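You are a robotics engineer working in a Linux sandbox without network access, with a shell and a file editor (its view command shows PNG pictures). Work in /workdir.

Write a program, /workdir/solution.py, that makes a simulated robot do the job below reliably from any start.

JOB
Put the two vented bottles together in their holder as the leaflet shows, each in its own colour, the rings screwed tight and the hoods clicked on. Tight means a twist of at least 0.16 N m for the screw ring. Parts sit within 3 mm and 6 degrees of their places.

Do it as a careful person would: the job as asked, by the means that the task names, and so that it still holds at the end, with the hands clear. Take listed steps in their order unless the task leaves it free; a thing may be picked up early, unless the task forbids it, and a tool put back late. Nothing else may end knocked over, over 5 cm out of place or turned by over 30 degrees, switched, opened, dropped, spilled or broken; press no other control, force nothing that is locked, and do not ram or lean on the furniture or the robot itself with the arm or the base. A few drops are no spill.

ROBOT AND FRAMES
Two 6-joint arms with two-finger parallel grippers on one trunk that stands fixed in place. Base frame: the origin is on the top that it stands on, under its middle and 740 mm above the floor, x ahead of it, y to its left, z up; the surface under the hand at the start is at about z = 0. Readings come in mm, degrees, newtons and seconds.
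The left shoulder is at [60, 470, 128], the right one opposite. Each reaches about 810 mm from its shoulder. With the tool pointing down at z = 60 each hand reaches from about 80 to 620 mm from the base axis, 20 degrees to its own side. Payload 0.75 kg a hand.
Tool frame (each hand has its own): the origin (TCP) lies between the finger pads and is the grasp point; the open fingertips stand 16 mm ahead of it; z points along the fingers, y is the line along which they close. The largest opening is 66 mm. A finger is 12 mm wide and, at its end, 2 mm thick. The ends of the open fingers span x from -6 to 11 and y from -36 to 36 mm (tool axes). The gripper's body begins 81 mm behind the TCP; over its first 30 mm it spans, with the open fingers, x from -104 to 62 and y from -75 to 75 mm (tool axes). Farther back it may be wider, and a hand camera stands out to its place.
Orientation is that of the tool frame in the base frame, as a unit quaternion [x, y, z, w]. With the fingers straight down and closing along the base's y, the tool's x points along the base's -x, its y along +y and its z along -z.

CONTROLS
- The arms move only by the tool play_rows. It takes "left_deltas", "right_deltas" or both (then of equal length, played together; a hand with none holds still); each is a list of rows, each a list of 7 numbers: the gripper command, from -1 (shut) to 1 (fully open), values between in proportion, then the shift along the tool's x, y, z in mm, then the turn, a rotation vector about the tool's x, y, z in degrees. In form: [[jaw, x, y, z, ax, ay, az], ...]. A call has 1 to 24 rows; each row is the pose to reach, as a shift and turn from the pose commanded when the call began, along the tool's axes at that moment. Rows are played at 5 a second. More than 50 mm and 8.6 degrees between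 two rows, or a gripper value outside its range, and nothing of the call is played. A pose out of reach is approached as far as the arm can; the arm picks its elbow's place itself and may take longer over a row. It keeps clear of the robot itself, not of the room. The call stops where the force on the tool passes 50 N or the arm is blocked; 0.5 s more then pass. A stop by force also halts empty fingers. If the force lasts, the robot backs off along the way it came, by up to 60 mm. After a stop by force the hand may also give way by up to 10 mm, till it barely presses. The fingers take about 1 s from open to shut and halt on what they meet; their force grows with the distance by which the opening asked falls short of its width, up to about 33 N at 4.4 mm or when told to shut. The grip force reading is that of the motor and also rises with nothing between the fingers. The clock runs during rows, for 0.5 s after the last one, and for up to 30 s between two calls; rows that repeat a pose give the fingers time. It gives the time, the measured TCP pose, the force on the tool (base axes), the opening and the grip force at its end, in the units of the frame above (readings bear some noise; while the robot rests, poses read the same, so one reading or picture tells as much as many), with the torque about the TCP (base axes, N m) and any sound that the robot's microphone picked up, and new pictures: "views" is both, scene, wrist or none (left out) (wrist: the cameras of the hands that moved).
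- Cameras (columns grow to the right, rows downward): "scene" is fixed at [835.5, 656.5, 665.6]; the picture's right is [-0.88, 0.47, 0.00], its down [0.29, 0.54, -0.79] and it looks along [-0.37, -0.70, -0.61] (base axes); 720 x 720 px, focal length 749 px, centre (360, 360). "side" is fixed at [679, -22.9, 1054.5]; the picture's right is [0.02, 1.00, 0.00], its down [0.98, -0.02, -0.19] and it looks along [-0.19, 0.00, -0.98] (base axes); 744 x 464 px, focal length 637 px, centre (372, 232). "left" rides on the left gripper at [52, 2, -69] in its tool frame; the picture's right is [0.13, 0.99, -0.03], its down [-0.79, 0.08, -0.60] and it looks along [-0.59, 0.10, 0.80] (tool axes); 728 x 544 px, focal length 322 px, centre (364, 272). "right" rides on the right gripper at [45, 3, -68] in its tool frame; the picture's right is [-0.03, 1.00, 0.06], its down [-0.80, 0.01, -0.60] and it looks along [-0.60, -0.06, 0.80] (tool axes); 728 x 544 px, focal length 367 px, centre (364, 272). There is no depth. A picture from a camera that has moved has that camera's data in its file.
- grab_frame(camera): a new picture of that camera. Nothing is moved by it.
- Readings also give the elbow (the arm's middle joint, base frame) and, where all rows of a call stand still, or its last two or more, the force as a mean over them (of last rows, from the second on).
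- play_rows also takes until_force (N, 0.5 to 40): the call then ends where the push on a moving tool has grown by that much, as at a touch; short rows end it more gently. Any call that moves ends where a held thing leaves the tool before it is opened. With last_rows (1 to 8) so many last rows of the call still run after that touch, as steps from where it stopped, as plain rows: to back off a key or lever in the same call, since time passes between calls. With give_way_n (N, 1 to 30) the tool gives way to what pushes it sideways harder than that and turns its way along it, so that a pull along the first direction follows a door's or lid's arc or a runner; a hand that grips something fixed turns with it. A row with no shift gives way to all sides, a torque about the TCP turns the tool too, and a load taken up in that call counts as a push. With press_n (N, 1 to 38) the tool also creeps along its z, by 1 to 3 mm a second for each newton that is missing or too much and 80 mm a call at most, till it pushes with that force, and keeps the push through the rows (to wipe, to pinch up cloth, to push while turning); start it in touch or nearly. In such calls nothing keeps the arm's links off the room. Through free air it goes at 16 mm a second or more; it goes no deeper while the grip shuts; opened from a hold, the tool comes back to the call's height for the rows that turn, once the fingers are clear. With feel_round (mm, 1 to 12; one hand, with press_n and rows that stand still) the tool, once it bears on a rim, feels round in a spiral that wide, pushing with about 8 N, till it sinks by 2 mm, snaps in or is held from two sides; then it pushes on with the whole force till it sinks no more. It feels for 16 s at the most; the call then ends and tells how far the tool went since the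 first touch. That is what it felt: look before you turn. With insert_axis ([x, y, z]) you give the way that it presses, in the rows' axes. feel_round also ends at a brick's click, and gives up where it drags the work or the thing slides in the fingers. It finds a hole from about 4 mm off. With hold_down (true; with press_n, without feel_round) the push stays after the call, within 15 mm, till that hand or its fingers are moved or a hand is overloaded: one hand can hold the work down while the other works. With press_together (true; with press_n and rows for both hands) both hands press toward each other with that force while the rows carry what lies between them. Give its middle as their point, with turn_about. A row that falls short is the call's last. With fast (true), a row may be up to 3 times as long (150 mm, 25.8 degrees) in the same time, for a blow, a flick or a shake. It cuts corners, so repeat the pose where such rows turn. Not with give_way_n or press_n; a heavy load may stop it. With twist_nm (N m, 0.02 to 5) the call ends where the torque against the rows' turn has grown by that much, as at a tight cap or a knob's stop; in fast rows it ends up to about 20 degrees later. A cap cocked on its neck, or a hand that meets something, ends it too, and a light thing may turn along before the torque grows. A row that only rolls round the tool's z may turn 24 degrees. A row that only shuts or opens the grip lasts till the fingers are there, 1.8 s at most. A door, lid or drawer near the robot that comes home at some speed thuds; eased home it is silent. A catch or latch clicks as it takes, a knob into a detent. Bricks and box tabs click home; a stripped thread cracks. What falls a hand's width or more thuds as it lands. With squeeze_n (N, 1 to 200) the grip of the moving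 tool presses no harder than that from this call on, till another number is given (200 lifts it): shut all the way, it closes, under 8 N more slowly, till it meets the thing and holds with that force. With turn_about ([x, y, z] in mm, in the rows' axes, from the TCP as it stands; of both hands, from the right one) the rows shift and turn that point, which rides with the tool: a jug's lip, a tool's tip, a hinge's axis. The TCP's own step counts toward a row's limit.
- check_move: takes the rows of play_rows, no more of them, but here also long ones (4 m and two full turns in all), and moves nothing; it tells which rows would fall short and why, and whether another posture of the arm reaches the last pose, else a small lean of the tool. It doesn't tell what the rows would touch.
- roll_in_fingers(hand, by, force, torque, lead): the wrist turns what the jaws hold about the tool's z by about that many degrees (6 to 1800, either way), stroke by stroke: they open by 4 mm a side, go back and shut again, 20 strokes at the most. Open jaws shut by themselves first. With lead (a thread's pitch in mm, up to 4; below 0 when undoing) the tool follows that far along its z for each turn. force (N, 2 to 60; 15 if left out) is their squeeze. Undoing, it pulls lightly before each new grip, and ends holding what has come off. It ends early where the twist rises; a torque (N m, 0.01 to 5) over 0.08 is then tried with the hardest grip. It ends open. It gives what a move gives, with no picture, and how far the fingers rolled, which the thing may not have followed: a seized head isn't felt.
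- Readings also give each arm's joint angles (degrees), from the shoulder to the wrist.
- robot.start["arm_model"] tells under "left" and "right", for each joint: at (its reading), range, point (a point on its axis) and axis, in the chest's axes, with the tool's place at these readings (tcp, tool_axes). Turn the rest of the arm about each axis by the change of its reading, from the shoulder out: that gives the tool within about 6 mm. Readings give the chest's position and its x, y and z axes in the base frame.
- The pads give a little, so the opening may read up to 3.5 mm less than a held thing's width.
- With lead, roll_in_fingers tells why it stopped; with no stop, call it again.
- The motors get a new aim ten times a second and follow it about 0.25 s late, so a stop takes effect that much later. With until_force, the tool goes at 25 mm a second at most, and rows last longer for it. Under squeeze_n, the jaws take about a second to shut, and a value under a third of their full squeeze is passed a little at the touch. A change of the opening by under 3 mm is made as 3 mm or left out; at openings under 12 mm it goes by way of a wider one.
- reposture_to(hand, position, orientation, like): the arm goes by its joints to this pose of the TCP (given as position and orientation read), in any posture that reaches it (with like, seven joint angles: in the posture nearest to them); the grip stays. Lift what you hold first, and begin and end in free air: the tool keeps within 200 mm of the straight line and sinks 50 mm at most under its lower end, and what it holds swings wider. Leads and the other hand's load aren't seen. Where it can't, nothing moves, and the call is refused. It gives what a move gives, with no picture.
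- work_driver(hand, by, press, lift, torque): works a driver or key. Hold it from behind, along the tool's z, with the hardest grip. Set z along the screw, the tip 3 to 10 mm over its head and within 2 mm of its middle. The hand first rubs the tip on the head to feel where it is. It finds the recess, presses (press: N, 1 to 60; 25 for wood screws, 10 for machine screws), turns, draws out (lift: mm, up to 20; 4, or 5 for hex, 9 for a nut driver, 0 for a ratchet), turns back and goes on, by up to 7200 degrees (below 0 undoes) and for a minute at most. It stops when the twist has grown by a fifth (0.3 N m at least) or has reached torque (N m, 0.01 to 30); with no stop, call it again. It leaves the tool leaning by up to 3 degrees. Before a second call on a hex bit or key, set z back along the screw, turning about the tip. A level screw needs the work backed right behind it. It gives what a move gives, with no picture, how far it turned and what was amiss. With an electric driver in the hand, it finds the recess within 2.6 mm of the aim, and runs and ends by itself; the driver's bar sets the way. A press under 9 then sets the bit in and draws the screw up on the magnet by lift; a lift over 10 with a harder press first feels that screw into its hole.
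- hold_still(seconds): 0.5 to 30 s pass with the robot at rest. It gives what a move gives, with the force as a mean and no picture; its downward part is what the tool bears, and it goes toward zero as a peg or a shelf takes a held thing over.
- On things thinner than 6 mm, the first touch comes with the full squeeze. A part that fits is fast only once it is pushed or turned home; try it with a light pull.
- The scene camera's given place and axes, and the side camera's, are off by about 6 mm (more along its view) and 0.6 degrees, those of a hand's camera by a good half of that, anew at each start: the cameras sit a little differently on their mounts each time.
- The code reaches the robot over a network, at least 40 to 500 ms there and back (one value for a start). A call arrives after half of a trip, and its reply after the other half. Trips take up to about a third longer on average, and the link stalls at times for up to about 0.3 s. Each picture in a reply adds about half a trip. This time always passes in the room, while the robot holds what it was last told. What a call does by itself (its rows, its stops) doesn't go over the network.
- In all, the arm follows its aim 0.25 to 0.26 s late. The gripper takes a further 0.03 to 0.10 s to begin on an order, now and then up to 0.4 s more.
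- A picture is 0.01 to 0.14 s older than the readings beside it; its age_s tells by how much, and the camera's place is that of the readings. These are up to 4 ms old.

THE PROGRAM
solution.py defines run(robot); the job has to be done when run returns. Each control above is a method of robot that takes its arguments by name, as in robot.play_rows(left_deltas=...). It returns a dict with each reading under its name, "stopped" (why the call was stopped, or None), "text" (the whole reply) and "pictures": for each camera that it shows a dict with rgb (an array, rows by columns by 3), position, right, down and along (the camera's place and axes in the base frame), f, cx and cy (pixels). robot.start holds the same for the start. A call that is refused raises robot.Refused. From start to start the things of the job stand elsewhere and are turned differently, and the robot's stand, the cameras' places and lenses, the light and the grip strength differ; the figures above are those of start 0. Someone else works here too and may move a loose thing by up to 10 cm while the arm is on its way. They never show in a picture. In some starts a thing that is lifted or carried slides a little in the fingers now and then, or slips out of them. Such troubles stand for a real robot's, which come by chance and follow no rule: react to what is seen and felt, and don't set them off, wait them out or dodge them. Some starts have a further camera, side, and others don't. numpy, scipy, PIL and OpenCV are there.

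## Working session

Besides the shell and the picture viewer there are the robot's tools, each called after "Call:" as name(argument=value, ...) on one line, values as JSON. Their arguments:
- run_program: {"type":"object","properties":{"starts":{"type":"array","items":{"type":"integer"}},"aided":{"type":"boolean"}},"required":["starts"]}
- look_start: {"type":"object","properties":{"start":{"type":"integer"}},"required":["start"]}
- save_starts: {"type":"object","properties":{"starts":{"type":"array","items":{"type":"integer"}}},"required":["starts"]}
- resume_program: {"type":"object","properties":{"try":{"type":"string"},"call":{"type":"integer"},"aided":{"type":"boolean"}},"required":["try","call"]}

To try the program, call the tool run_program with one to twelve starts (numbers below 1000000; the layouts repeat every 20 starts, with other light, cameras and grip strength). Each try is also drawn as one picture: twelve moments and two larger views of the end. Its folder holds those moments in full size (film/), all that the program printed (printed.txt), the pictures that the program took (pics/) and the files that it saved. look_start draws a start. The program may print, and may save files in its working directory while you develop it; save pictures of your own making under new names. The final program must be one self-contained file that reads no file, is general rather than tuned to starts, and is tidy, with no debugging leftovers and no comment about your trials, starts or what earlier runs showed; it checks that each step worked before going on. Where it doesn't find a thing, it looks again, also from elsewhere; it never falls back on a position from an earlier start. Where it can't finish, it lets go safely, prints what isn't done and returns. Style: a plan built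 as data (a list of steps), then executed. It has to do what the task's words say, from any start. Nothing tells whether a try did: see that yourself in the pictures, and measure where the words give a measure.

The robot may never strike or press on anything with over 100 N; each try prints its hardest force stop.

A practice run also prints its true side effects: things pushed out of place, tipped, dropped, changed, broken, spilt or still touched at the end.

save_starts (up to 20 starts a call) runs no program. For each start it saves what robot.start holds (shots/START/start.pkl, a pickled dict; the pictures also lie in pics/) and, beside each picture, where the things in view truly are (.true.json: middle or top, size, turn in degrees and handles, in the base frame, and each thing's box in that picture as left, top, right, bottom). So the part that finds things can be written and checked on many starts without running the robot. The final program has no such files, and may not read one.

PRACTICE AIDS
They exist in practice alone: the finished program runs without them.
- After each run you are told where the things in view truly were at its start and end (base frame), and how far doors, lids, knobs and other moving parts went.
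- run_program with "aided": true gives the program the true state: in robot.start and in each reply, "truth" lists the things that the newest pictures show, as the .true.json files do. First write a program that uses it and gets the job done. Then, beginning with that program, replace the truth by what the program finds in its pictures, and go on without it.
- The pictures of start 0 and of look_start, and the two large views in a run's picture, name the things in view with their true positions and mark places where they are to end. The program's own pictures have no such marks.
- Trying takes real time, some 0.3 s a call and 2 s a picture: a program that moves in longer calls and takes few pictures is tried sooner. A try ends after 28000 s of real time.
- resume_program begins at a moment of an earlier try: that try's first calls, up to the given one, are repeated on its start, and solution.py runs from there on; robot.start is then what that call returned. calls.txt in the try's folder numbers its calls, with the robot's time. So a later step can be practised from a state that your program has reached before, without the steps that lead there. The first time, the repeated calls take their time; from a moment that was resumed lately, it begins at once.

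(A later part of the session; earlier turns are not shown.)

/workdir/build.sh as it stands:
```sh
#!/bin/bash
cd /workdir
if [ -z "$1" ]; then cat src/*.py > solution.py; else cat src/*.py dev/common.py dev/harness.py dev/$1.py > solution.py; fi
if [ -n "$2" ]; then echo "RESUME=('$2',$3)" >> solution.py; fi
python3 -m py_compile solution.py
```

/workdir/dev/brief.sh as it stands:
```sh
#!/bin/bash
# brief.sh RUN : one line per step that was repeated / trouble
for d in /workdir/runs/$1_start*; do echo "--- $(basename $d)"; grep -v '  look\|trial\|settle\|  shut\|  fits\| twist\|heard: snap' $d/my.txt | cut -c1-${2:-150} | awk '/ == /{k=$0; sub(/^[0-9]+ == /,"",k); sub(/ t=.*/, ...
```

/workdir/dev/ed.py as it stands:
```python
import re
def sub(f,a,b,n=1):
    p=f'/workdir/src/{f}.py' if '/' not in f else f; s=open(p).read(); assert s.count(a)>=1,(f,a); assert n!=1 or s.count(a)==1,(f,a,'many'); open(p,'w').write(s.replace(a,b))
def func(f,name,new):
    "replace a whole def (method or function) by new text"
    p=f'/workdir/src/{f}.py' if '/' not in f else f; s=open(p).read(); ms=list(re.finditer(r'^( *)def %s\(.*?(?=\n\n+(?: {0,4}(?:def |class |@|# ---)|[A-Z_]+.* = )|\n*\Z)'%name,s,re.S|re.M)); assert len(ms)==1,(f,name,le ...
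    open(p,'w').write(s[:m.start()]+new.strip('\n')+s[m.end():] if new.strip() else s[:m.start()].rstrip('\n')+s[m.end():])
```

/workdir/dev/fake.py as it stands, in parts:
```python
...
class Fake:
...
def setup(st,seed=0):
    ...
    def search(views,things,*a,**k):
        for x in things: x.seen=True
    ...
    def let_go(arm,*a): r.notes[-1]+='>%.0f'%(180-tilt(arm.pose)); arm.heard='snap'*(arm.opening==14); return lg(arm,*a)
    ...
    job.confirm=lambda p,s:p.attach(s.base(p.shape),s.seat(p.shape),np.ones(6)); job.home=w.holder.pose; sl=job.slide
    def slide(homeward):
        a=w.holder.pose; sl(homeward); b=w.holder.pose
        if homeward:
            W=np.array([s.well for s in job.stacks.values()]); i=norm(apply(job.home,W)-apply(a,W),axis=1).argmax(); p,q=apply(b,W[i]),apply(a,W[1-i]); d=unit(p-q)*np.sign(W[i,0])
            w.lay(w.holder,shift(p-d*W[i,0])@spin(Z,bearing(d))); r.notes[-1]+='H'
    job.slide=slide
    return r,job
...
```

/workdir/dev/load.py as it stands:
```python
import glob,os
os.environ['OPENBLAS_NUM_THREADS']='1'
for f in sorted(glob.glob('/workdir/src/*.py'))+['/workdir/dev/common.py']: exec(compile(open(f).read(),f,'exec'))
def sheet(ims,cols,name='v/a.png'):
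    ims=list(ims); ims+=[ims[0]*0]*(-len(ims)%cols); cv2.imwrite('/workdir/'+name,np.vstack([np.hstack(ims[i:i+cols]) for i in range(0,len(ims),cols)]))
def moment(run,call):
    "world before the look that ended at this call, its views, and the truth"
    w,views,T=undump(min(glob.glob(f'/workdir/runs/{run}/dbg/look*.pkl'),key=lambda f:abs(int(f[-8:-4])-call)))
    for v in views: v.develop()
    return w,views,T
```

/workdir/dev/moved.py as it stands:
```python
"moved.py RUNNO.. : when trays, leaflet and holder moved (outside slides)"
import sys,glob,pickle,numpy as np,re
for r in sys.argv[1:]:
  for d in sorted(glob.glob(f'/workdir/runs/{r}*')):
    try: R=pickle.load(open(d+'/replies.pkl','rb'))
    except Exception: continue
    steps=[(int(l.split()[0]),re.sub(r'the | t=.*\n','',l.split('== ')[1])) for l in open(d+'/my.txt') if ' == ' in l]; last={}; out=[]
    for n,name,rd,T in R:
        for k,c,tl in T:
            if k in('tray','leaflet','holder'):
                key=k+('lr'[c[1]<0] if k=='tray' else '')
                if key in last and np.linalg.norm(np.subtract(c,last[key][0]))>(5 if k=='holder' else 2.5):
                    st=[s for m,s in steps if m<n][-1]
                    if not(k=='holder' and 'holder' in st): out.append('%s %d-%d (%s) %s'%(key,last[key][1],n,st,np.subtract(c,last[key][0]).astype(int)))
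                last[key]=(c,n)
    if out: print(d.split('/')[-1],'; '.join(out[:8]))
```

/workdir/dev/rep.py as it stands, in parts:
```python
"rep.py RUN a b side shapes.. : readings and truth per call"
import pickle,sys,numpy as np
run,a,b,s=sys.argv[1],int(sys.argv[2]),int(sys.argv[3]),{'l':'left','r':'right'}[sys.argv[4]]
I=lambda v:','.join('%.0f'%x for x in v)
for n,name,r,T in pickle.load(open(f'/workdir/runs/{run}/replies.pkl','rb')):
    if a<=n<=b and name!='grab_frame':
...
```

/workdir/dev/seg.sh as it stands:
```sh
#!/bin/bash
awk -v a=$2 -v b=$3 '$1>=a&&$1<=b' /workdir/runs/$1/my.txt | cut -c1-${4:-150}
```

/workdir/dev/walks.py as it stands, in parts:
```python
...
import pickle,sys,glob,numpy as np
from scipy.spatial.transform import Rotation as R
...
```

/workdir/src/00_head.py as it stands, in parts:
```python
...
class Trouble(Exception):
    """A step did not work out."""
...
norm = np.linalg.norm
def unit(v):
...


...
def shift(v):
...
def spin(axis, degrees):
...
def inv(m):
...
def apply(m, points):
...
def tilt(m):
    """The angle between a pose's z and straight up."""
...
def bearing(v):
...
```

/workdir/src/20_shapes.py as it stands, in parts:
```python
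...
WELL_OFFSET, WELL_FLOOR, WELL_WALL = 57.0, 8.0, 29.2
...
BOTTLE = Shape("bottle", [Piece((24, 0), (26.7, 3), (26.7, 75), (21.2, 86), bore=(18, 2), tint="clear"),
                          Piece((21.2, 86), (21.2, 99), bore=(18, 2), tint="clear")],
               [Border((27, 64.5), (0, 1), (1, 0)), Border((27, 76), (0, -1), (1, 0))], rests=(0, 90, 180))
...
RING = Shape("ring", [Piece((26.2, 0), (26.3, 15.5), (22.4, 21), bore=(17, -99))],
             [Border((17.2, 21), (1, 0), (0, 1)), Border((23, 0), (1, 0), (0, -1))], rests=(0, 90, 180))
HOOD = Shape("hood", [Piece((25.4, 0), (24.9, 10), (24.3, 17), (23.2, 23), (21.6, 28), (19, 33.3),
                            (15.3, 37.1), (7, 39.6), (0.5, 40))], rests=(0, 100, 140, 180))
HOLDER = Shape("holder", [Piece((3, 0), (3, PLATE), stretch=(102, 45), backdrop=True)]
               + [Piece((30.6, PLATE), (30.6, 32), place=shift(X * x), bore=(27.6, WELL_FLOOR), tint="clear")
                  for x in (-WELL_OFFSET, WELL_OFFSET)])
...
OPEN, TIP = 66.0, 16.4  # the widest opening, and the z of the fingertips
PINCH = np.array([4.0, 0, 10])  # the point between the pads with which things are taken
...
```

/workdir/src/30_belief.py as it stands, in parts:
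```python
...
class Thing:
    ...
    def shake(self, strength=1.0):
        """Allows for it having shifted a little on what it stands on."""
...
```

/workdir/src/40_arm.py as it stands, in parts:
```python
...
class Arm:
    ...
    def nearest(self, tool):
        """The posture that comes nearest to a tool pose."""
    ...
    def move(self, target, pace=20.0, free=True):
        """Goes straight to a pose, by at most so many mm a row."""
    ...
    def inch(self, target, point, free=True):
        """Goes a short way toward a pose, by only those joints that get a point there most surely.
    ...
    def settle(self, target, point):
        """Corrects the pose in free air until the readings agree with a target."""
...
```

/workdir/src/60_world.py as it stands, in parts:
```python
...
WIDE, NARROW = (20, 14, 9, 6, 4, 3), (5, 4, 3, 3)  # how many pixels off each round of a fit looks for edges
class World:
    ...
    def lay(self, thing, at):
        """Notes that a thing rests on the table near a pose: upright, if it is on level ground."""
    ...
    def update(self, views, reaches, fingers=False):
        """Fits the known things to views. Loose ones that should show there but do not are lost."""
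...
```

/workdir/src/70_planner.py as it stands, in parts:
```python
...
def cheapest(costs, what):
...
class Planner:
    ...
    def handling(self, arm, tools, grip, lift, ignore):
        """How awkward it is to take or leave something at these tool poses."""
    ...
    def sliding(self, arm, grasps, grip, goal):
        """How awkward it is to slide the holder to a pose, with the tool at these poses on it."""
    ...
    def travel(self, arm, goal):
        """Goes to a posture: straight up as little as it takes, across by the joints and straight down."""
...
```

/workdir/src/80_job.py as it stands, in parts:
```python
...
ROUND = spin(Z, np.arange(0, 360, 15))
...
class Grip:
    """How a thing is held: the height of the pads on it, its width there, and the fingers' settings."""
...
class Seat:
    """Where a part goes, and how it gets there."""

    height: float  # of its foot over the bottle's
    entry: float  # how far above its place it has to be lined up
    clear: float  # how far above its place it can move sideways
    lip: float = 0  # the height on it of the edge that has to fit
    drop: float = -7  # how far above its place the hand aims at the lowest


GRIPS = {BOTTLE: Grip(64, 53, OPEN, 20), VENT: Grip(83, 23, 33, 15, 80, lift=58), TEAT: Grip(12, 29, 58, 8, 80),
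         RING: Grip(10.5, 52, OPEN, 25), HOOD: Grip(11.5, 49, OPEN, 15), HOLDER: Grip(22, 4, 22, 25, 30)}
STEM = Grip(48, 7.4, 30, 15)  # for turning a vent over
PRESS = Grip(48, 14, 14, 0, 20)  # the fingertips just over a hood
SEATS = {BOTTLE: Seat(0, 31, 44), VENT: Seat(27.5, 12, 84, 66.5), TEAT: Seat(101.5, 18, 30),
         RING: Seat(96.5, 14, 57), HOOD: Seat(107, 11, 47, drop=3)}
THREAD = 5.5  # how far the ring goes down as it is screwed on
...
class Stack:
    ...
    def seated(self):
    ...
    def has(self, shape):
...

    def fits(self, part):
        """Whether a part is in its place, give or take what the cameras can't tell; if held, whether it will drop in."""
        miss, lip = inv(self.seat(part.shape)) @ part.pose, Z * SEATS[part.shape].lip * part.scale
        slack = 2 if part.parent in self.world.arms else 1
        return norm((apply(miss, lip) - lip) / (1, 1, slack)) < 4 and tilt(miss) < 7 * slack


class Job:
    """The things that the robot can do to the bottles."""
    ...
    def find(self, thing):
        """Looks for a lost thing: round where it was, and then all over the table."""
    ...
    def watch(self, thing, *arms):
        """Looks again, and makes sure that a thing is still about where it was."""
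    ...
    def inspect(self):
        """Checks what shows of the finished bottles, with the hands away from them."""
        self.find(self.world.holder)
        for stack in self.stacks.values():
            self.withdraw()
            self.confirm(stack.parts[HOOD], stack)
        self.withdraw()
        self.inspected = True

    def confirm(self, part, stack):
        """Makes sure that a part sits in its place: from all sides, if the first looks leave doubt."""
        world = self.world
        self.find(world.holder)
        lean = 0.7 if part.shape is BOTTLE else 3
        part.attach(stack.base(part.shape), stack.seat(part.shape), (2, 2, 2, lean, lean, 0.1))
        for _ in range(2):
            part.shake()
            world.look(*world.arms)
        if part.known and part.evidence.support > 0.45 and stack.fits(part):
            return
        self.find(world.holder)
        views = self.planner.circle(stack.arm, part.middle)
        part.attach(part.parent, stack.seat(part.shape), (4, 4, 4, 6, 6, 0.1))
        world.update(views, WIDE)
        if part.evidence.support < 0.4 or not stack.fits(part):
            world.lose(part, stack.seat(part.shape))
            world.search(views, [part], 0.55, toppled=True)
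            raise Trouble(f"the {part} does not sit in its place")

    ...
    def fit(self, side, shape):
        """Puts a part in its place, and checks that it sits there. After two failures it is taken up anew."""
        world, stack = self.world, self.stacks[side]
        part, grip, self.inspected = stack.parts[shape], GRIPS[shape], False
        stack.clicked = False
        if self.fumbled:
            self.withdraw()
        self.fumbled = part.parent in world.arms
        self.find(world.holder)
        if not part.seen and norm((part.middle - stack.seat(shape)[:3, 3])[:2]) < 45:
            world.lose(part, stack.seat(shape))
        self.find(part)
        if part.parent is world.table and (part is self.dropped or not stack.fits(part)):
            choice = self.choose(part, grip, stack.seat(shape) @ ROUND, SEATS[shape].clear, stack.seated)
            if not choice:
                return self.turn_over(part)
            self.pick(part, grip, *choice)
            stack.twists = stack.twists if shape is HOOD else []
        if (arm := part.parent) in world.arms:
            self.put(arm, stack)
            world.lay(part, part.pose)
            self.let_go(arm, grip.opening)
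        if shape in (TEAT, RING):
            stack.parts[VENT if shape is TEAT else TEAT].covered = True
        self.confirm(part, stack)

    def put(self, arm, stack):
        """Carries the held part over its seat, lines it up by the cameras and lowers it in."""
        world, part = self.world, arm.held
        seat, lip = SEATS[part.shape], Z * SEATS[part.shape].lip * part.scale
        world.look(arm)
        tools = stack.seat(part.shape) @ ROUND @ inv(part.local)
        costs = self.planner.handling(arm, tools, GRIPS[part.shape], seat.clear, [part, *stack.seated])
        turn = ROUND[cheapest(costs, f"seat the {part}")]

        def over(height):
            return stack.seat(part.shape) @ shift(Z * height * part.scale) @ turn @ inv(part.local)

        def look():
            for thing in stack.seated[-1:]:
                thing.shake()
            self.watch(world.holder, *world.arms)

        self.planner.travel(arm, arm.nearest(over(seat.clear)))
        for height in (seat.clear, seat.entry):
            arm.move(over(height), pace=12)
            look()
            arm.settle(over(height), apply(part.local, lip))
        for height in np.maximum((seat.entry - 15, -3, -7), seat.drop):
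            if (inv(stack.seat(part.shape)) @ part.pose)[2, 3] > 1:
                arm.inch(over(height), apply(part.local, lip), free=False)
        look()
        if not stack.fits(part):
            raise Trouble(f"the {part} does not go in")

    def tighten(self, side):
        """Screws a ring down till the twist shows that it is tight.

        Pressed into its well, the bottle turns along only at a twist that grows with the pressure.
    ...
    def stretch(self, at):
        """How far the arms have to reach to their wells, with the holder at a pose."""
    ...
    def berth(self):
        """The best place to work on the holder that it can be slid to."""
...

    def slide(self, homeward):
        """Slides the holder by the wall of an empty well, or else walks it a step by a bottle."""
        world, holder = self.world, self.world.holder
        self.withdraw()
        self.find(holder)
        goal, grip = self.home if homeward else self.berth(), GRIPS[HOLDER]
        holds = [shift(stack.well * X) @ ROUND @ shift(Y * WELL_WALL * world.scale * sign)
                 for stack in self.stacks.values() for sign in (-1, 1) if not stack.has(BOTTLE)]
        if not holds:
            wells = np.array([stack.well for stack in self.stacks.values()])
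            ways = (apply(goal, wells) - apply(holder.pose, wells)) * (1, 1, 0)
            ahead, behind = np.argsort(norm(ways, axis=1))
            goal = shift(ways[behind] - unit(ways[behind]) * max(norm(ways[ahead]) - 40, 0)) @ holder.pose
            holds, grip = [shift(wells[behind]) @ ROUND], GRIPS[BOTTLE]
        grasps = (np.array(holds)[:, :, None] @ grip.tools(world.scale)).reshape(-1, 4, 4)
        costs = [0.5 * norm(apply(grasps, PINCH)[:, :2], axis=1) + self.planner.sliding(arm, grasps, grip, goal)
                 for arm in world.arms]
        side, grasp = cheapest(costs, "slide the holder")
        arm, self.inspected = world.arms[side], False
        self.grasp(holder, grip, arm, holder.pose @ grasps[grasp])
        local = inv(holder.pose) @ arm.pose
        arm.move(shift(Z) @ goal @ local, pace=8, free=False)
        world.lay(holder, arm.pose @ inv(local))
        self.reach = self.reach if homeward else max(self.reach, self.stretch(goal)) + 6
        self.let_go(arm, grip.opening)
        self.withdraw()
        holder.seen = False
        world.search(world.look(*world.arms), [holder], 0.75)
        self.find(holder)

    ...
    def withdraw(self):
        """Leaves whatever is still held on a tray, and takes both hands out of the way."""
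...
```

```bash
cd /workdir && python3 dev/rep.py 025_start67 115 121 l bottle holder; python3 - <<'E'
import sys; sys.path.insert(0,'dev')
from ed import *
sub('80_job','''    drop: float = -7  # how far above its place the hand aims at the lowest
''','''    drop: float = -7  # how far above its place the hand aims at the lowest
    slack: float = 3  # how far above its place it may seem to sit
''')
sub('80_job','HOOD: Seat(107, 11, 47, drop=3)}','HOOD: Seat(107, 11, 47, drop=3, slack=7)}')
sub('80_job','''RING: Grip(10.5, 52, OPEN, 25), HOOD: Grip(11.5, 49, OPEN, 15), HOLDER: Grip(22, 4, 22, 25, 30)}
''','''RING: Grip(10.5, 52, OPEN, 25), HOOD: Grip(11.5, 49, OPEN, 15)}
WALL, WELL = Grip(22, 4, 22, 25, 30), Grip(23, 60, OPEN, 25, 70)  # for sliding the holder
''')
func('80_job','fits','''
    def fits(self, part):
        """Whether a part is in its place, give or take what the cameras can't tell; if held, whether it will drop in."""
        seat, miss = SEATS[part.shape], inv(self.seat(part.shape)) @ part.pose
        lip = Z * seat.lip * part.scale
        x, y, z = apply(miss, lip) - lip
        return np.hypot(x, y) < 4 and -4 < z < seat.slack and tilt(miss) < (14 if part.parent in self.world.arms else 7)
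''')
func('80_job','put','''
    def put(self, arm, stack):
        """Carries the held part over its seat, lines it up by the cameras and lowers it in."""
        world, part = self.world, arm.held
        seat, lip = SEATS[part.shape], Z * SEATS[part.shape].lip * part.scale
        world.look(arm)
        tools = stack.seat(part.shape) @ ROUND @ inv(part.local)
        costs = self.planner.handling(arm, tools, GRIPS[part.shape], seat.clear, [part, *stack.seated])
        turn = ROUND[cheapest(costs, f"seat the {part}")]

        def over(height):
            return stack.seat(part.shape) @ shift(Z * height * part.scale) @ turn @ inv(part.local)

        def look():
            for thing in stack.seated[-1:]:
                thing.shake()
            self.watch(world.holder, *world.arms)

        self.planner.travel(arm, arm.nearest(over(seat.clear)))
        for stops in ((seat.clear, seat.entry), (seat.entry,)):
            for height in stops:
                arm.move(over(height), pace=12, free=len(stops) > 1)
                look()
                arm.settle(over(height), apply(part.local, lip))
            for height in np.maximum((seat.entry - 15, -3, -7), seat.drop):
                if (inv(stack.seat(part.shape)) @ part.pose)[2, 3] > 1:
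                    arm.inch(over(height), apply(part.local, lip), free=False)
            look()
            if stack.fits(part):
                return
        raise Trouble(f"the {part} does not go in")
''')
func('80_job','slide','''
    def slide(self, homeward):
        """Slides the holder by the wall of an empty well, or else by a full well from the side."""
        world, holder = self.world, self.world.holder
        self.withdraw()
        self.find(holder)
        goal = self.home if homeward else self.berth()
        empty = [stack for stack in self.stacks.values() if not stack.has(BOTTLE)]
        grip, radii = (WALL, (-WELL_WALL, WELL_WALL)) if empty else (WELL, (0,))
        holds = [shift(stack.well * X) @ ROUND @ shift(Y * radius * world.scale)
                 for stack in empty or self.stacks.values() for radius in radii]
        grasps = (np.array(holds)[:, :, None] @ grip.tools(world.scale)).reshape(-1, 4, 4)
        costs = [0.5 * norm(apply(grasps, PINCH)[:, :2], axis=1) + self.planner.sliding(arm, grasps, grip, goal)
                 for arm in world.arms]
        side, grasp = cheapest(costs, "slide the holder")
        arm, self.inspected = world.arms[side], False
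        self.grasp(holder, grip, arm, holder.pose @ grasps[grasp])
        local = inv(holder.pose) @ arm.pose
        arm.move(shift(Z) @ goal @ local, pace=8, free=False)
        world.lay(holder, arm.pose @ inv(local))
        self.reach = self.reach if homeward else max(self.reach, self.stretch(goal)) + 6
        self.let_go(arm, grip.opening)
        self.withdraw()
        holder.seen = False
        world.search(world.look(*world.arms), [holder], 0.75)
        self.find(holder)
''')
sub('80_job','''            self.withdraw()
            self.confirm(stack.parts[HOOD], stack)
''','''            for shape in (BOTTLE, HOOD):
                self.withdraw()
                self.confirm(stack.parts[shape], stack)
''')
sub('80_job','''        world.update(views, WIDE)
        if part.evidence.support < 0.4 or not stack.fits(part):
''','''        world.update(views, WIDE)
        part = stack.parts[BOTTLE] if stack.parts[BOTTLE].evidence.lacking else part
        if part.evidence.support < 0.4 or not stack.fits(part):
''')
sub('80_job','''        stack.clicked = False
        if self.fumbled''','''        if self.fumbled''')
sub('80_job','stack.twists = stack.twists if shape is HOOD else []','stack.twists = [] if shape is RING else stack.twists')
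sub('dev/fake.py','''    def slide(homeward):
        a=w.holder.pose; sl(homeward); b=w.holder.pose
        if homeward:
            W=np.array([s.well for s in job.stacks.values()]); i=norm(apply(job.home,W)-apply(a,W),axis=1).argmax(); p,q=apply(b,W[i]),apply(a,W[1-i]); d=unit(p-q)*np.sign(W[i,0])
            w.lay(w.holder,shift(p-d*W[i,0])@spin(Z,bearing(d))); r.notes[-1]+='H'
''','''    def slide(homeward):
        sl(homeward); r.notes[-1]+='H'*homeward
''')
E
python3 dev/fake.py 1 20 21 22 23 24 25 26 27 28 29 30 32 33 34 35 36 37 38 39 2>&1 | tail -22 | cut -c1-200
```

```text
115 t264.7 357,16,106 F 6,-9,0 w 48.6 bot 359,27,81 t0 hol 365,-26,11 t0
118 t267.9 357,15,95 F -4,5,3 w 48.6 bot 360,26,70 t0 hol 365,-26,11 t0
119 t269.9 358,16,94 F -8,13,17 w 48.6 bot 360,26,69 t1 hol 365,-26,11 t0
120 t272.2 358,16,94 F -8,12,20 w 48.6 bot 360,27,69 t1 hol 365,-26,11 t0
20 7s rob516s c222 l110 slid 0->537
21 9s rob543s c236 l114 slid 24->529
22 9s rob570s c245 l118 slid 0->566 ven:l26>49 hol:l60>60H
23 10s rob566s c243 l118 slid 0->579 ven:l17>80 hol:r60>60H
24 incomplete truth
25 incomplete truth
26 9s rob558s c242 l118 slid 0->587 ven:l16>79 hol:r60>60H
27 11s rob627s c266 l123 slid 0->591 ven:l4>54 ven:l16>59 hol:r60>60H
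28 incomplete truth
29 8s rob573s c248 l118 slid 0->594 hol:r60>60H
30 9s rob581s c249 l118 slid 0->568 ven:l3>80 hol:l60>60H
32 incomplete truth
33 incomplete truth
34 8s rob583s c247 l118 slid 0->612 bot:l50>49 ven:l21>59 hoo:r40>39 hol:r60>60H
35 9s rob570s c244 l118 slid 0->627 ven:l4>79 hol:r60>60H
36 9s rob562s c243 l118 slid 0->571 hol:l60>60H
37 9s rob556s c242 l118 slid 0->603 hol:l60>60H
38 9s rob566s c244 l118 slid 1->591 ven:l31>59 hol:l60>60H
39 9s rob558s c241 l118 slid 0->603 ven:l7>79 hol:r60>60H
```

```bash
cd /workdir && ./build.sh e9
```

```text
(no output)
```

Call:
run_program(starts=[70,71,72,73,74,75,76,77,78,79], aided=true)

```text
start 70: the program ran to its end; ended at 1157 s after 584 calls; force stops 0; side effects: none; picture: runs/026_start70/film.png
truly, at the start (base frame, mm): twin bottle holder middle [444.0, -7.0, 9.0], turned 93.0 degrees; vented bottle middle [385.0, 364.0, 46.0], turned -100.0 degrees; vent tube middle [490.0, -315.0, 39.0], turned 72.0 degrees; latex teat middle [473.0, -231.0, 17.0], turned -144.0 degrees; vented bottle middle [478.0, -381.0, 46.0], turned -124.0 degrees; vent tube middle [569.0, 324.0, 7.0], turned -176.0 degrees; latex teat middle [409.0, 194.0, 17.0], turned 93.0 degrees; screw ring middle [548.0, -225.0, 8.0], turned 140.0 degrees; bottle hood middle [465.0, 326.0, 17.0], turned -172.0 degrees; screw ring middle [486.0, 230.0, 8.0], turned 168.0 degrees; bottle hood middle [556.0, -317.0, 17.0], turned -152.0 degrees; leaflet middle [216.0, 17.0, 126.0], turned 100.0 degrees; bottle parts tray middle [449.0, 279.0, 18.0], turned 93.0 degrees
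truly, at the end (base frame, mm): twin bottle holder middle [433.0, 0.0, 9.0], turned 95.0 degrees; vented bottle middle [437.0, -57.0, 51.0], turned 151.0 degrees; vent tube middle [437.0, -57.0, 71.0], turned -33.0 degrees; latex teat middle [437.0, -57.0, 121.0], turned 91.0 degrees; vented bottle middle [428.0, 57.0, 51.0], turned 147.0 degrees; vent tube middle [428.0, 57.0, 71.0], turned 8.0 degrees; latex teat middle [428.0, 57.0, 121.0], turned -33.0 degrees; screw ring middle [437.0, -57.0, 101.0], turned 178.0 degrees; bottle hood middle [437.0, -57.0, 126.0], turned 116.0 degrees; screw ring middle [428.0, 57.0, 101.0], turned 98.0 degrees; bottle hood middle [428.0, 57.0, 126.0], turned -128.0 degrees; bottle parts tray middle [449.0, 279.0, 18.0], turned 93.0 degrees; bottle parts tray middle [526.0, -292.0, 18.0], turned 103.0 degrees; leaflet middle [215.0, 20.0, 126.0], turned 99.0 degrees

start 71: the program ran to its end; ended at 815 s after 468 calls; force stops 0; side effects: none; picture: runs/026_start71/film.png
truly, at the start (base frame, mm): twin bottle holder middle [411.0, 8.0, 15.0], turned 91.0 degrees; vented bottle middle [424.0, -376.0, 51.0], turned -77.0 degrees; vent tube middle [402.0, -308.0, 44.0], turned -35.0 degrees; latex teat middle [429.0, -238.0, 22.0], turned -125.0 degrees; vented bottle middle [401.0, 363.0, 51.0], turned -20.0 degrees; vent tube middle [461.0, 290.0, 16.0], turned -74.0 degrees; latex teat middle [385.0, 211.0, 22.0], turned 91.0 degrees; screw ring middle [504.0, -248.0, 13.0], turned -25.0 degrees; bottle hood middle [516.0, -328.0, 22.0], turned 111.0 degrees; screw ring middle [521.0, 276.0, 14.0], turned 1.0 degrees; bottle hood middle [564.0, 379.0, 19.0], turned -91.0 degrees; leaflet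 middle [189.0, -50.0, 132.0], turned 89.0 degrees; bottle parts tray middle [427.0, 293.0, 23.0], turned 91.0 degrees; bottle parts tray middle [465.0, -300.0, 23.0], turned 85.0 degrees
truly, at the end (base frame, mm): twin bottle holder middle [387.0, -3.0, 15.0], turned 88.0 degrees; vented bottle middle [385.0, -57.0, 56.0], turned 171.0 degrees; vent tube middle [385.0, -57.0, 75.0], turned 144.0 degrees; latex teat middle [385.0, -57.0, 125.0], turned 59.0 degrees; vented bottle middle [390.0, 54.0, 56.0], turned -52.0 degrees; vent tube middle [390.0, 54.0, 75.0], turned 16.0 degrees; latex teat middle [390.0, 54.0, 125.0], turned 87.0 degrees; screw ring middle [385.0, -57.0, 105.0], turned 31.0 degrees; bottle hood middle [516.0, -328.0, 22.0], turned 111.0 degrees; screw ring middle [508.0, 285.0, 14.0], turned 4.0 degrees; bottle hood middle [564.0, 379.0, 19.0], turned -91.0 degrees; bottle parts tray middle [412.0, 298.0, 23.0], turned 94.0 degrees; bottle parts tray middle [465.0, -300.0, 23.0], turned 85.0 degrees; leaflet middle [189.0, -50.0, 132.0], turned 89.0 degrees

start 72: the program ran to its end; ended at 936 s after 614 calls; force stops 0; side effects: none; picture: runs/026_start72/film.png
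truly, at the start (base frame, mm): twin bottle holder middle [491.0, -38.0, 12.0], turned -73.0 degrees; vented bottle middle [504.0, -393.0, 48.0], turned 70.0 degrees; vent tube middle [475.0, -307.0, 41.0], turned -159.0 degrees; latex teat middle [485.0, -234.0, 20.0], turned 86.0 degrees; vented bottle middle [382.0, 321.0, 48.0], turned -47.0 degrees; vent tube middle [612.0, 245.0, 10.0], turned -49.0 degrees; latex teat middle [403.0, 169.0, 20.0], turned 94.0 degrees; screw ring middle [570.0, -266.0, 11.0], turned -48.0 degrees; bottle hood middle [432.0, 280.0, 20.0], turned -141.0 degrees; screw ring middle [501.0, 168.0, 11.0], turned 174.0 degrees; bottle hood middle [581.0, -340.0, 20.0], turned -41.0 degrees; leaflet middle [230.0, 23.0, 130.0], turned 97.0 degrees; bottle parts tray middle [439.0, 252.0, 20.0], turned 94.0 degrees
truly, at the end (base frame, mm): twin bottle holder middle [482.0, -43.0, 12.0], turned -75.0 degrees; vented bottle middle [495.0, -96.0, 52.0], turned 164.0 degrees; vent tube middle [495.0, -96.0, 72.0], turned -68.0 degrees; latex teat middle [495.0, -96.0, 121.0], turned 141.0 degrees; vented bottle middle [467.0, 10.0, 52.0], turned 28.0 degrees; vent tube middle [467.0, 11.0, 72.0], turned -3.0 degrees; latex teat middle [467.0, 10.0, 121.0], turned -176.0 degrees; screw ring middle [495.0, -96.0, 101.0], turned 107.0 degrees; bottle hood middle [495.0, -96.0, 125.0], turned -124.0 degrees; screw ring middle [467.0, 10.0, 101.0], turned 12.0 degrees; bottle hood middle [467.0, 10.0, 125.0], turned 53.0 degrees; bottle parts tray middle [439.0, 252.0, 20.0], turned 94.0 degrees; bottle parts tray middle [523.0, -324.0, 20.0], turned 98.0 degrees; leaflet middle [230.0, 23.0, 130.0], turned 97.0 degrees

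start 73: the program ran to its end; ended at 1047 s after 640 calls; force stops 0; side effects: none; picture: runs/026_start73/film.png
truly, at the start (base frame, mm): twin bottle holder middle [453.0, -45.0, 10.0], turned 86.0 degrees; vented bottle middle [518.0, 271.0, 47.0], turned -48.0 degrees; vent tube middle [391.0, -328.0, 41.0], turned -20.0 degrees; latex teat middle [412.0, -242.0, 18.0], turned 86.0 degrees; vented bottle middle [386.0, -394.0, 47.0], turned -6.0 degrees; vent tube middle [575.0, 359.0, 14.0], turned 49.0 degrees; latex teat middle [502.0, 161.0, 18.0], turned 115.0 degrees; screw ring middle [496.0, -260.0, 8.0], turned 116.0 degrees; bottle hood middle [471.0, -387.0, 18.0], turned 77.0 degrees; screw ring middle [607.0, 154.0, 8.0], turned 43.0 degrees; bottle hood middle [599.0, 280.0, 18.0], turned -116.0 degrees; leaflet middle [231.0, -44.0, 126.0], turned 85.0 degrees; bottle parts tray middle [451.0, -331.0, 18.0], turned 86.0 degrees
truly, at the end (base frame, mm): twin bottle holder middle [439.0, -36.0, 10.0], turned 88.0 degrees; vented bottle middle [436.0, -94.0, 52.0], turned 96.0 degrees; vent tube middle [436.0, -94.0, 73.0], turned -162.0 degrees; latex teat middle [436.0, -94.0, 125.0], turned -65.0 degrees; vented bottle middle [441.0, 22.0, 52.0], turned -174.0 degrees; vent tube middle [440.0, 23.0, 73.0], turned 129.0 degrees; latex teat middle [440.0, 23.0, 125.0], turned -43.0 degrees; screw ring middle [436.0, -94.0, 104.0], turned -139.0 degrees; bottle hood middle [436.0, -94.0, 130.0], turned 15.0 degrees; screw ring middle [441.0, 22.0, 104.0], turned -51.0 degrees; bottle hood middle [441.0, 22.0, 130.0], turned -165.0 degrees; bottle parts tray middle [451.0, -331.0, 18.0], turned 86.0 degrees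; bottle parts tray middle [568.0, 222.0, 18.0], turned 99.0 degrees; leaflet middle [231.0, -44.0, 126.0], turned 85.0 degrees

start 74: the program ran to its end; ended at 1008 s after 590 calls; force stops 0; side effects: none; picture: runs/026_start74/film.png
truly, at the start (base frame, mm): twin bottle holder middle [502.0, 1.0, 12.0], turned -100.0 degrees; vented bottle middle [430.0, -424.0, 50.0], turned 88.0 degrees; vent tube middle [459.0, -345.0, 43.0], turned 178.0 degrees; latex teat middle [465.0, -267.0, 20.0], turned -52.0 degrees; vented bottle middle [482.0, 308.0, 50.0], turned 45.0 degrees; vent tube middle [577.0, 370.0, 14.0], turned -92.0 degrees; latex teat middle [465.0, 182.0, 20.0], turned 86.0 degrees; screw ring middle [555.0, 211.0, 11.0], turned -154.0 degrees; bottle hood middle [546.0, -373.0, 20.0], turned 163.0 degrees; screw ring middle [535.0, -282.0, 11.0], turned 10.0 degrees; bottle hood middle [657.0, 309.0, 16.0], turned 67.0 degrees; leaflet middle [264.0, 6.0, 129.0], turned 81.0 degrees; bottle parts tray middle [506.0, -339.0, 21.0], turned 80.0 degrees
truly, at the end (base frame, mm): twin bottle holder middle [496.0, 5.0, 12.0], turned -99.0 degrees; vented bottle middle [487.0, -53.0, 55.0], turned 45.0 degrees; vent tube middle [486.0, -54.0, 76.0], turned 134.0 degrees; latex teat middle [487.0, -53.0, 128.0], turned -100.0 degrees; vented bottle middle [505.0, 63.0, 55.0], turned -88.0 degrees; vent tube middle [506.0, 62.0, 76.0], turned -80.0 degrees; latex teat middle [505.0, 63.0, 128.0], turned 8.0 degrees; screw ring middle [487.0, -53.0, 107.0], turned 106.0 degrees; bottle hood middle [487.0, -53.0, 133.0], turned -161.0 degrees; screw ring middle [505.0, 63.0, 107.0], turned -153.0 degrees; bottle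 hood middle [505.0, 63.0, 133.0], turned 27.0 degrees; bottle parts tray middle [505.0, -339.0, 21.0], turned 81.0 degrees; bottle parts tray middle [516.0, 265.0, 21.0], turned 86.0 degrees; leaflet middle [264.0, 6.0, 129.0], turned 81.0 degrees

start 75: the program ran to its end; ended at 1039 s after 607 calls; force stops 0; side effects: none; picture: runs/026_start75/film.png
truly, at the start (base frame, mm): twin bottle holder middle [480.0, -60.0, 11.0], turned 107.0 degrees; vented bottle middle [393.0, 319.0, 46.0], turned -73.0 degrees; vent tube middle [432.0, -376.0, 40.0], turned 103.0 degrees; latex teat middle [433.0, -301.0, 18.0], turned -87.0 degrees; vented bottle middle [475.0, -460.0, 46.0], turned -46.0 degrees; vent tube middle [576.0, 275.0, 9.0], turned 163.0 degrees; latex teat middle [414.0, 173.0, 18.0], turned -23.0 degrees; screw ring middle [524.0, -334.0, 10.0], turned 18.0 degrees; bottle hood middle [552.0, -415.0, 18.0], turned 1.0 degrees; screw ring middle [495.0, 188.0, 10.0], turned -123.0 degrees; bottle hood middle [474.0, 312.0, 18.0], turned -93.0 degrees; leaflet middle [211.0, -63.0, 129.0], turned 99.0 degrees; bottle parts tray middle [491.0, -370.0, 19.0], turned 102.0 degrees; bottle parts tray middle [446.0, 242.0, 19.0], turned 88.0 degrees
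truly, at the end (base frame, mm): twin bottle holder middle [478.0, -59.0, 11.0], turned 108.0 degrees; vented bottle middle [494.0, -111.0, 50.0], turned 160.0 degrees; vent tube middle [494.0, -112.0, 69.0], turned 42.0 degrees; latex teat middle [494.0, -112.0, 117.0], turned -164.0 degrees; vented bottle middle [462.0, -7.0, 50.0], turned -118.0 degrees; vent tube middle [463.0, -7.0, 69.0], turned -69.0 degrees; latex teat middle [463.0, -7.0, 117.0], turned -147.0 degrees; screw ring middle [494.0, -111.0, 98.0], turned 61.0 degrees; bottle hood middle [494.0, -111.0, 122.0], turned 53.0 degrees; screw ring middle [462.0, -7.0, 98.0], turned 17.0 degrees; bottle hood middle [462.0, -7.0, 122.0], turned -134.0 degrees; bottle parts tray middle [491.0, -370.0, 19.0], turned 102.0 degrees; bottle parts tray middle [446.0, 242.0, 19.0], turned 88.0 degrees; leaflet middle [211.0, -63.0, 129.0], turned 99.0 degrees

start 76: the program ran to its end; ended at 897 s after 590 calls; force stops 0; side effects: none; picture: runs/026_start76/film.png
truly, at the start (base frame, mm): twin bottle holder middle [443.0, -13.0, 10.0], turned 95.0 degrees; vented bottle middle [369.0, 354.0, 46.0], turned 124.0 degrees; vent tube middle [427.0, -298.0, 40.0], turned -54.0 degrees; latex teat middle [438.0, -217.0, 18.0], turned 95.0 degrees; vented bottle middle [459.0, -386.0, 46.0], turned 97.0 degrees; vent tube middle [394.0, 245.0, 40.0], turned 62.0 degrees; latex teat middle [401.0, 187.0, 18.0], turned 95.0 degrees; screw ring middle [462.0, 220.0, 9.0], turned 20.0 degrees; bottle hood middle [526.0, -359.0, 18.0], turned -153.0 degrees; screw ring middle [521.0, -215.0, 9.0], turned -157.0 degrees; bottle hood middle [485.0, 327.0, 18.0], turned 71.0 degrees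; leaflet middle [214.0, 10.0, 127.0], turned 104.0 degrees; bottle parts tray middle [488.0, -295.0, 18.0], turned 95.0 degrees; bottle parts tray middle [437.0, 273.0, 18.0], turned 95.0 degrees
truly, at the end (base frame, mm): twin bottle holder middle [435.0, -17.0, 10.0], turned 94.0 degrees; vented bottle middle [439.0, -72.0, 51.0], turned 41.0 degrees; vent tube middle [439.0, -72.0, 71.0], turned -142.0 degrees; latex teat middle [438.0, -71.0, 121.0], turned -4.0 degrees; vented bottle middle [431.0, 39.0, 51.0], turned -9.0 degrees; vent tube middle [431.0, 39.0, 71.0], turned -90.0 degrees; latex teat middle [431.0, 39.0, 121.0], turned -100.0 degrees; screw ring middle [439.0, -72.0, 101.0], turned -106.0 degrees; bottle hood middle [439.0, -72.0, 126.0], turned -118.0 degrees; screw ring middle [431.0, 39.0, 101.0], turned 167.0 degrees; bottle hood middle [431.0, 39.0, 126.0], turned -29.0 degrees; bottle parts tray middle [437.0, 273.0, 18.0], turned 95.0 degrees; bottle parts tray middle [488.0, -295.0, 18.0], turned 95.0 degrees; leaflet middle [214.0, 10.0, 127.0], turned 104.0 degrees

start 77: the program ran to its end; ended at 1162 s after 596 calls; force stops 0; side effects: none; picture: runs/026_start77/film.png
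truly, at the start (base frame, mm): twin bottle holder middle [429.0, 56.0, 8.0], turned 96.0 degrees; vented bottle middle [372.0, 423.0, 43.0], turned 116.0 degrees; vent tube middle [492.0, -205.0, 37.0], turned -147.0 degrees; latex teat middle [466.0, -151.0, 16.0], turned -1.0 degrees; vented bottle middle [452.0, -302.0, 43.0], turned 172.0 degrees; vent tube middle [395.0, 314.0, 37.0], turned 4.0 degrees; latex teat middle [395.0, 262.0, 16.0], turned 101.0 degrees; screw ring middle [487.0, 277.0, 7.0], turned -105.0 degrees; bottle hood middle [531.0, -282.0, 16.0], turned 100.0 degrees; screw ring middle [553.0, -203.0, 7.0], turned -12.0 degrees; bottle hood middle [495.0, 365.0, 16.0], turned 97.0 degrees; leaflet middle [211.0, 88.0, 126.0], turned 90.0 degrees; bottle parts tray middle [439.0, 335.0, 16.0], turned 98.0 degrees; bottle parts tray middle [515.0, -224.0, 16.0], turned 90.0 degrees
truly, at the end (base frame, mm): twin bottle holder middle [423.0, 52.0, 8.0], turned 95.0 degrees; vented bottle middle [428.0, -2.0, 48.0], turned -70.0 degrees; vent tube middle [428.0, -3.0, 67.0], turned 25.0 degrees; latex teat middle [428.0, -3.0, 116.0], turned 176.0 degrees; vented bottle middle [418.0, 106.0, 48.0], turned 14.0 degrees; vent tube middle [419.0, 107.0, 67.0], turned 145.0 degrees; latex teat middle [419.0, 106.0, 116.0], turned -115.0 degrees; screw ring middle [428.0, -2.0, 97.0], turned 89.0 degrees; bottle hood middle [428.0, -2.0, 121.0], turned 118.0 degrees; screw ring middle [418.0, 106.0, 97.0], turned 163.0 degrees; bottle hood middle [418.0, 106.0, 121.0], turned -47.0 degrees; bottle parts tray middle [439.0, 335.0, 16.0], turned 98.0 degrees; bottle parts tray middle [514.0, -225.0, 16.0], turned 90.0 degrees; leaflet middle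 [211.0, 88.0, 126.0], turned 90.0 degrees

start 78: the program ran to its end; ended at 1045 s after 614 calls; force stops 0; side effects: none; picture: runs/026_start78/film.png
truly, at the start (base frame, mm): twin bottle holder middle [424.0, 52.0, 15.0], turned 93.0 degrees; vented bottle middle [436.0, -382.0, 53.0], turned 71.0 degrees; vent tube middle [449.0, -273.0, 46.0], turned 100.0 degrees; latex teat middle [433.0, -179.0, 23.0], turned -146.0 degrees; vented bottle middle [357.0, 415.0, 53.0], turned 76.0 degrees; vent tube middle [543.0, 395.0, 18.0], turned 116.0 degrees; latex teat middle [385.0, 234.0, 23.0], turned 93.0 degrees; screw ring middle [485.0, 277.0, 13.0], turned -1.0 degrees; bottle hood middle [434.0, 432.0, 23.0], turned -1.0 degrees; screw ring middle [512.0, -218.0, 13.0], turned -160.0 degrees; bottle hood middle [532.0, -318.0, 23.0], turned -102.0 degrees; bottle parts tray middle [426.0, 324.0, 23.0], turned 93.0 degrees; leaflet middle [194.0, 55.0, 131.0], turned 98.0 degrees; bottle parts tray middle [481.0, -284.0, 23.0], turned 90.0 degrees
truly, at the end (base frame, mm): twin bottle holder middle [419.0, 48.0, 15.0], turned 92.0 degrees; vented bottle middle [422.0, -11.0, 58.0], turned 0.0 degrees; vent tube middle [422.0, -11.0, 79.0], turned 29.0 degrees; latex teat middle [422.0, -10.0, 132.0], turned 131.0 degrees; vented bottle middle [417.0, 107.0, 58.0], turned -46.0 degrees; vent tube middle [418.0, 107.0, 79.0], turned -96.0 degrees; latex teat middle [418.0, 107.0, 132.0], turned 0.0 degrees; screw ring middle [422.0, -11.0, 111.0], turned -164.0 degrees; bottle hood middle [422.0, -11.0, 138.0], turned 32.0 degrees; screw ring middle [417.0, 107.0, 111.0], turned 80.0 degrees; bottle hood middle [417.0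, 107.0, 138.0], turned -77.0 degrees; bottle parts tray middle [426.0, 324.0, 23.0], turned 93.0 degrees; bottle parts tray middle [481.0, -284.0, 23.0], turned 90.0 degrees; leaflet middle [194.0, 55.0, 131.0], turned 98.0 degrees

start 79: the program ran to its end; ended at 1094 s after 670 calls; force stops 0; side effects: none; picture: runs/026_start79/film.png
truly, at the start (base frame, mm): twin bottle holder middle [437.0, -59.0, 9.0], turned 91.0 degrees; vented bottle middle [375.0, 298.0, 47.0], turned -152.0 degrees; vent tube middle [407.0, -383.0, 40.0], turned -115.0 degrees; latex teat middle [412.0, -290.0, 17.0], turned -3.0 degrees; vented bottle middle [414.0, -472.0, 47.0], turned -52.0 degrees; vent tube middle [549.0, 293.0, 12.0], turned 64.0 degrees; latex teat middle [386.0, 134.0, 17.0], turned 91.0 degrees; screw ring middle [506.0, -284.0, 7.0], turned 90.0 degrees; bottle hood middle [528.0, -388.0, 17.0], turned 114.0 degrees; screw ring middle [446.0, 208.0, 7.0], turned 96.0 degrees; bottle hood middle [487.0, 268.0, 17.0], turned -109.0 degrees; leaflet middle [192.0, -106.0, 125.0], turned 88.0 degrees; bottle parts tray middle [429.0, 221.0, 18.0], turned 91.0 degrees; bottle parts tray middle [468.0, -369.0, 18.0], turned 97.0 degrees
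truly, at the end (base frame, mm): twin bottle holder middle [432.0, -54.0, 9.0], turned 92.0 degrees; vented bottle middle [433.0, -113.0, 52.0], turned -175.0 degrees; vent tube middle [433.0, -113.0, 72.0], turned -138.0 degrees; latex teat middle [433.0, -112.0, 125.0], turned -18.0 degrees; vented bottle middle [430.0, 6.0, 52.0], turned -67.0 degrees; vent tube middle [430.0, 6.0, 72.0], turned -41.0 degrees; latex teat middle [430.0, 6.0, 125.0], turned 58.0 degrees; screw ring middle [433.0, -113.0, 104.0], turned 149.0 degrees; bottle hood middle [433.0, -113.0, 130.0], turned 147.0 degrees; screw ring middle [430.0, 6.0, 104.0], turned -32.0 degrees; bottle hood middle [430.0, 6.0, 130.0], turned -137.0 degrees; bottle parts tray middle [469.0, -369.0, 18.0], turned 97.0 degrees; bottle parts tray middle [429.0, 221.0, 18.0], turned 91.0 degrees; leaflet middle [192.0, -106.0, 125.0], turned 88.0 degrees
```

```bash
cd /workdir; cp -r src /workdir/dev/src_026; dev/brief.sh 026 140 | grep -v ' # '; python3 dev/moved.py 026 | cut -c1-250; python3 dev/cling.py 026 | grep -v 'ringT\|bottle'; dev/seg.sh 026_start71 330 400 150 | grep -v settle
```

```text
--- 026_start70
584 Both bottles are put together in the holder.
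584 END t=1140 wall=2143 cpu=192 mem=388
--- 026_start71
380 Trouble: the orange ring is stuck fast on the tray's rim
381 == fit the left ring t=663 wall=1439
393 Trouble: the orange ring is stuck fast on the tray's rim
394 == fit the left ring t=689 wall=1467
403 Trouble: the orange ring is stuck fast on the tray's rim
404 == fit the left ring t=705 wall=1483
415 Trouble: the orange ring is stuck fast on the tray's rim
416 == fit the left ring t=730 wall=1509
429 Trouble: the orange ring is stuck fast on the tray's rim
430 == fit the left ring t=758 wall=1537
444 Trouble: the orange ring is stuck fast on the tray's rim
445 == fit the left ring t=779 wall=1562
456 Trouble: the orange ring is stuck fast on the tray's rim
457 == fit the left ring t=797 wall=1583
466 Trouble: the orange ring is stuck fast on the tray's rim
468 Not done: fit the left ring; screw the left ring tight; fit the right hood; click the right hood on; fit the left hood; click the left h
468 END t=815 wall=1603 cpu=199 mem=390
--- 026_start72
614 Both bottles are put together in the holder.
614 END t=929 wall=1928 cpu=192 mem=388
--- 026_start73
69 == bring the holder within reach t=191 wall=587
189 Trouble: the fingers missed the blue vent
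193 == fit the left vent t=394 wall=912
205 Trouble: the fingers missed the blue vent
208 == fit the left vent t=416 wall=957
640 Both bottles are put together in the holder.
640 END t=1039 wall=2039 cpu=187 mem=388
--- 026_start74
590 Both bottles are put together in the holder.
590 END t=997 wall=2002 cpu=188 mem=389
--- 026_start75
607 Both bottles are put together in the holder.
607 END t=1029 wall=2087 cpu=193 mem=388
--- 026_start76
590 Both bottles are put together in the holder.
590 END t=890 wall=1751 cpu=148 mem=388
--- 026_start77
596 Both bottles are put together in the holder.
596 END t=1145 wall=2124 cpu=152 mem=389
--- 026_start78
614 Both bottles are put together in the holder.
614 END t=1034 wall=2055 cpu=181 mem=390
--- 026_start79
216 == fit the left vent t=453 wall=967
262 Trouble: the latex teat has moved
264 == fit the right teat t=540 wall=1081
670 Both bottles are put together in the holder.
670 END t=1086 wall=2108 cpu=201 mem=382
026_start70 leaflet 110-111 (fit left bottle) [-1  3  0]
026_start71 trayl 376-377 (fit left ring) [-2  1  3]; trayl 378-379 (fit left ring) [ 1  0 -3]; trayl 390-391 (fit left ring) [-3  1  6]; trayl 391-392 (fit left ring) [ 2  0 -6]; trayl 400-401 (fit left ring) [-3  0  4]; trayl 401-402 (fit left ring
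026_start73 trayl 616-617 (slide holder back) [19 -6  0]
026_start71 254 teat grip 9 moved [ 0. 12. -2.] then [ 0. -1.  1.] tilt 0 7 0 lean 9
026_start74 222 teat grip 8 moved [-3. -1.  4.] then [ 3.  2. -3.] tilt 4 0 0 lean 10
026_start74 290 ring grip 22 moved [ 4.  2. -1.] then [-1.  4. -1.] tilt 2 0 0 lean 28
026_start74 392 ring grip 22 moved [ 3.  0. -1.] then [-2. -2. -1.] tilt 2 0 0 lean 30
026_start76 293 ring grip 22 moved [ 3.  0. -1.] then [-1.  3. -1.] tilt 1 0 0 lean 30
026_start79 292 teat grip 9 moved [ 1.  8. -1.] then [ 1. -2.  0.] tilt 1 4 0 lean 3
026_start79 363 ring grip 22 moved [ 0. -3.  1.] then [-2. -2. -1.] tilt 2 0 0 lean 2
330   look r rin 1.0/0.82 [2.9,-0.4,-0.1 t1/0] bot 1.0/0.77 [2.6,-0.6,-1.2 t1/0] hol 0.4/1.00 [2.9,-0.1,0.9 t0/0]
334   shut r 48.6 lean 0 [  53  -41   45   -3   87 -160]
356   look r rin 0.6/0.13 [2.6,0.1,-12.5 t1/0] bot 1.0/0.95 [2.4,-0.1,-1.2 t1/0] hol 0.3/1.00 [3.8,0.9,0.9 t0/0]
357   twist 6 9 5 8 11 7 [20:15] [20:16] [20:16] [20:16] 18 18 19 [31:26] 19 25 25 [41:29] 27 24 24 [44:44] 33 34 33
360   look r rin 2.0/0.73 [2.0,-0.4,-0.3 t2/0] bot 0.5/0.77 [1.8,-0.5,-1.1 t0/0] tea 1.0/0.89 [2.6,-0.1,-0.8 t0/0]
362   look r rin 2.0/0.73 [2.0,-0.5,-0.3 t2/0] bot 0.5/0.77 [1.9,-0.7,-1.1 t0/0] tea 1.0/0.87 [2.5,-0.3,-0.9 t0/0]
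362   fits teal ring 0.2,-0.1,-0.1 t2.1 2.0/0.73
362 == fit the left ring t=620 wall=1396
369   look l rin 1.0/0.91 [3.2,4.5,0.5 t1/0] tra 0.3/0.96 [2.0,4.1,0.7 t0/0] hoo 1.0/0.93 [2.7,3.9,1.0 t1/0]
371   look l rin 1.0/0.92 [3.3,4.7,0.5 t1/0] tra 0.3/0.92 [2.0,4.1,0.7 t0/0] hoo 1.0/0.89 [2.7,3.9,0.9 t1/0]
376   shut l 49.7 lean 9 [ -26  -42   63    9   71 -111]
380 Trouble: the orange ring is stuck fast on the tray's rim
381 == fit the left ring t=663 wall=1439
385   look l rin 1.0/0.91 [5.3,4.1,2.0 t1/0] tra 0.3/0.72 [5.8,3.1,0.8 t0/0] tea 0.5/0.81 [2.3,-0.0,-0.8 t0/0]
387   look l rin 1.0/0.95 [5.3,4.4,1.5 t1/0] tra 0.2/0.85 [5.8,3.1,0.8 t0/0] bot 0.9/0.98 [1.9,-0.1,-1.0 t1/0]
390   shut l 49.7 lean 11 [-19 -46  71 -11  62  83]
393 Trouble: the orange ring is stuck fast on the tray's rim
394 == fit the left ring t=689 wall=1467
396   look l rin 1.0/0.93 [5.7,4.1,1.9 t1/0] tra 0.3/0.60 [6.8,2.1,0.9 t0/0] tea 0.5/0.83 [2.3,0.0,-0.9 t0/0]
398   look l rin 1.0/0.94 [5.4,4.4,1.5 t1/0] tra 0.2/0.63 [6.8,2.1,0.9 t0/0] bot 0.9/0.92 [1.9,0.0,-1.0 t1/0]
400   shut l 49.7 lean 11 [-19 -47  72 -11  61  82]
```

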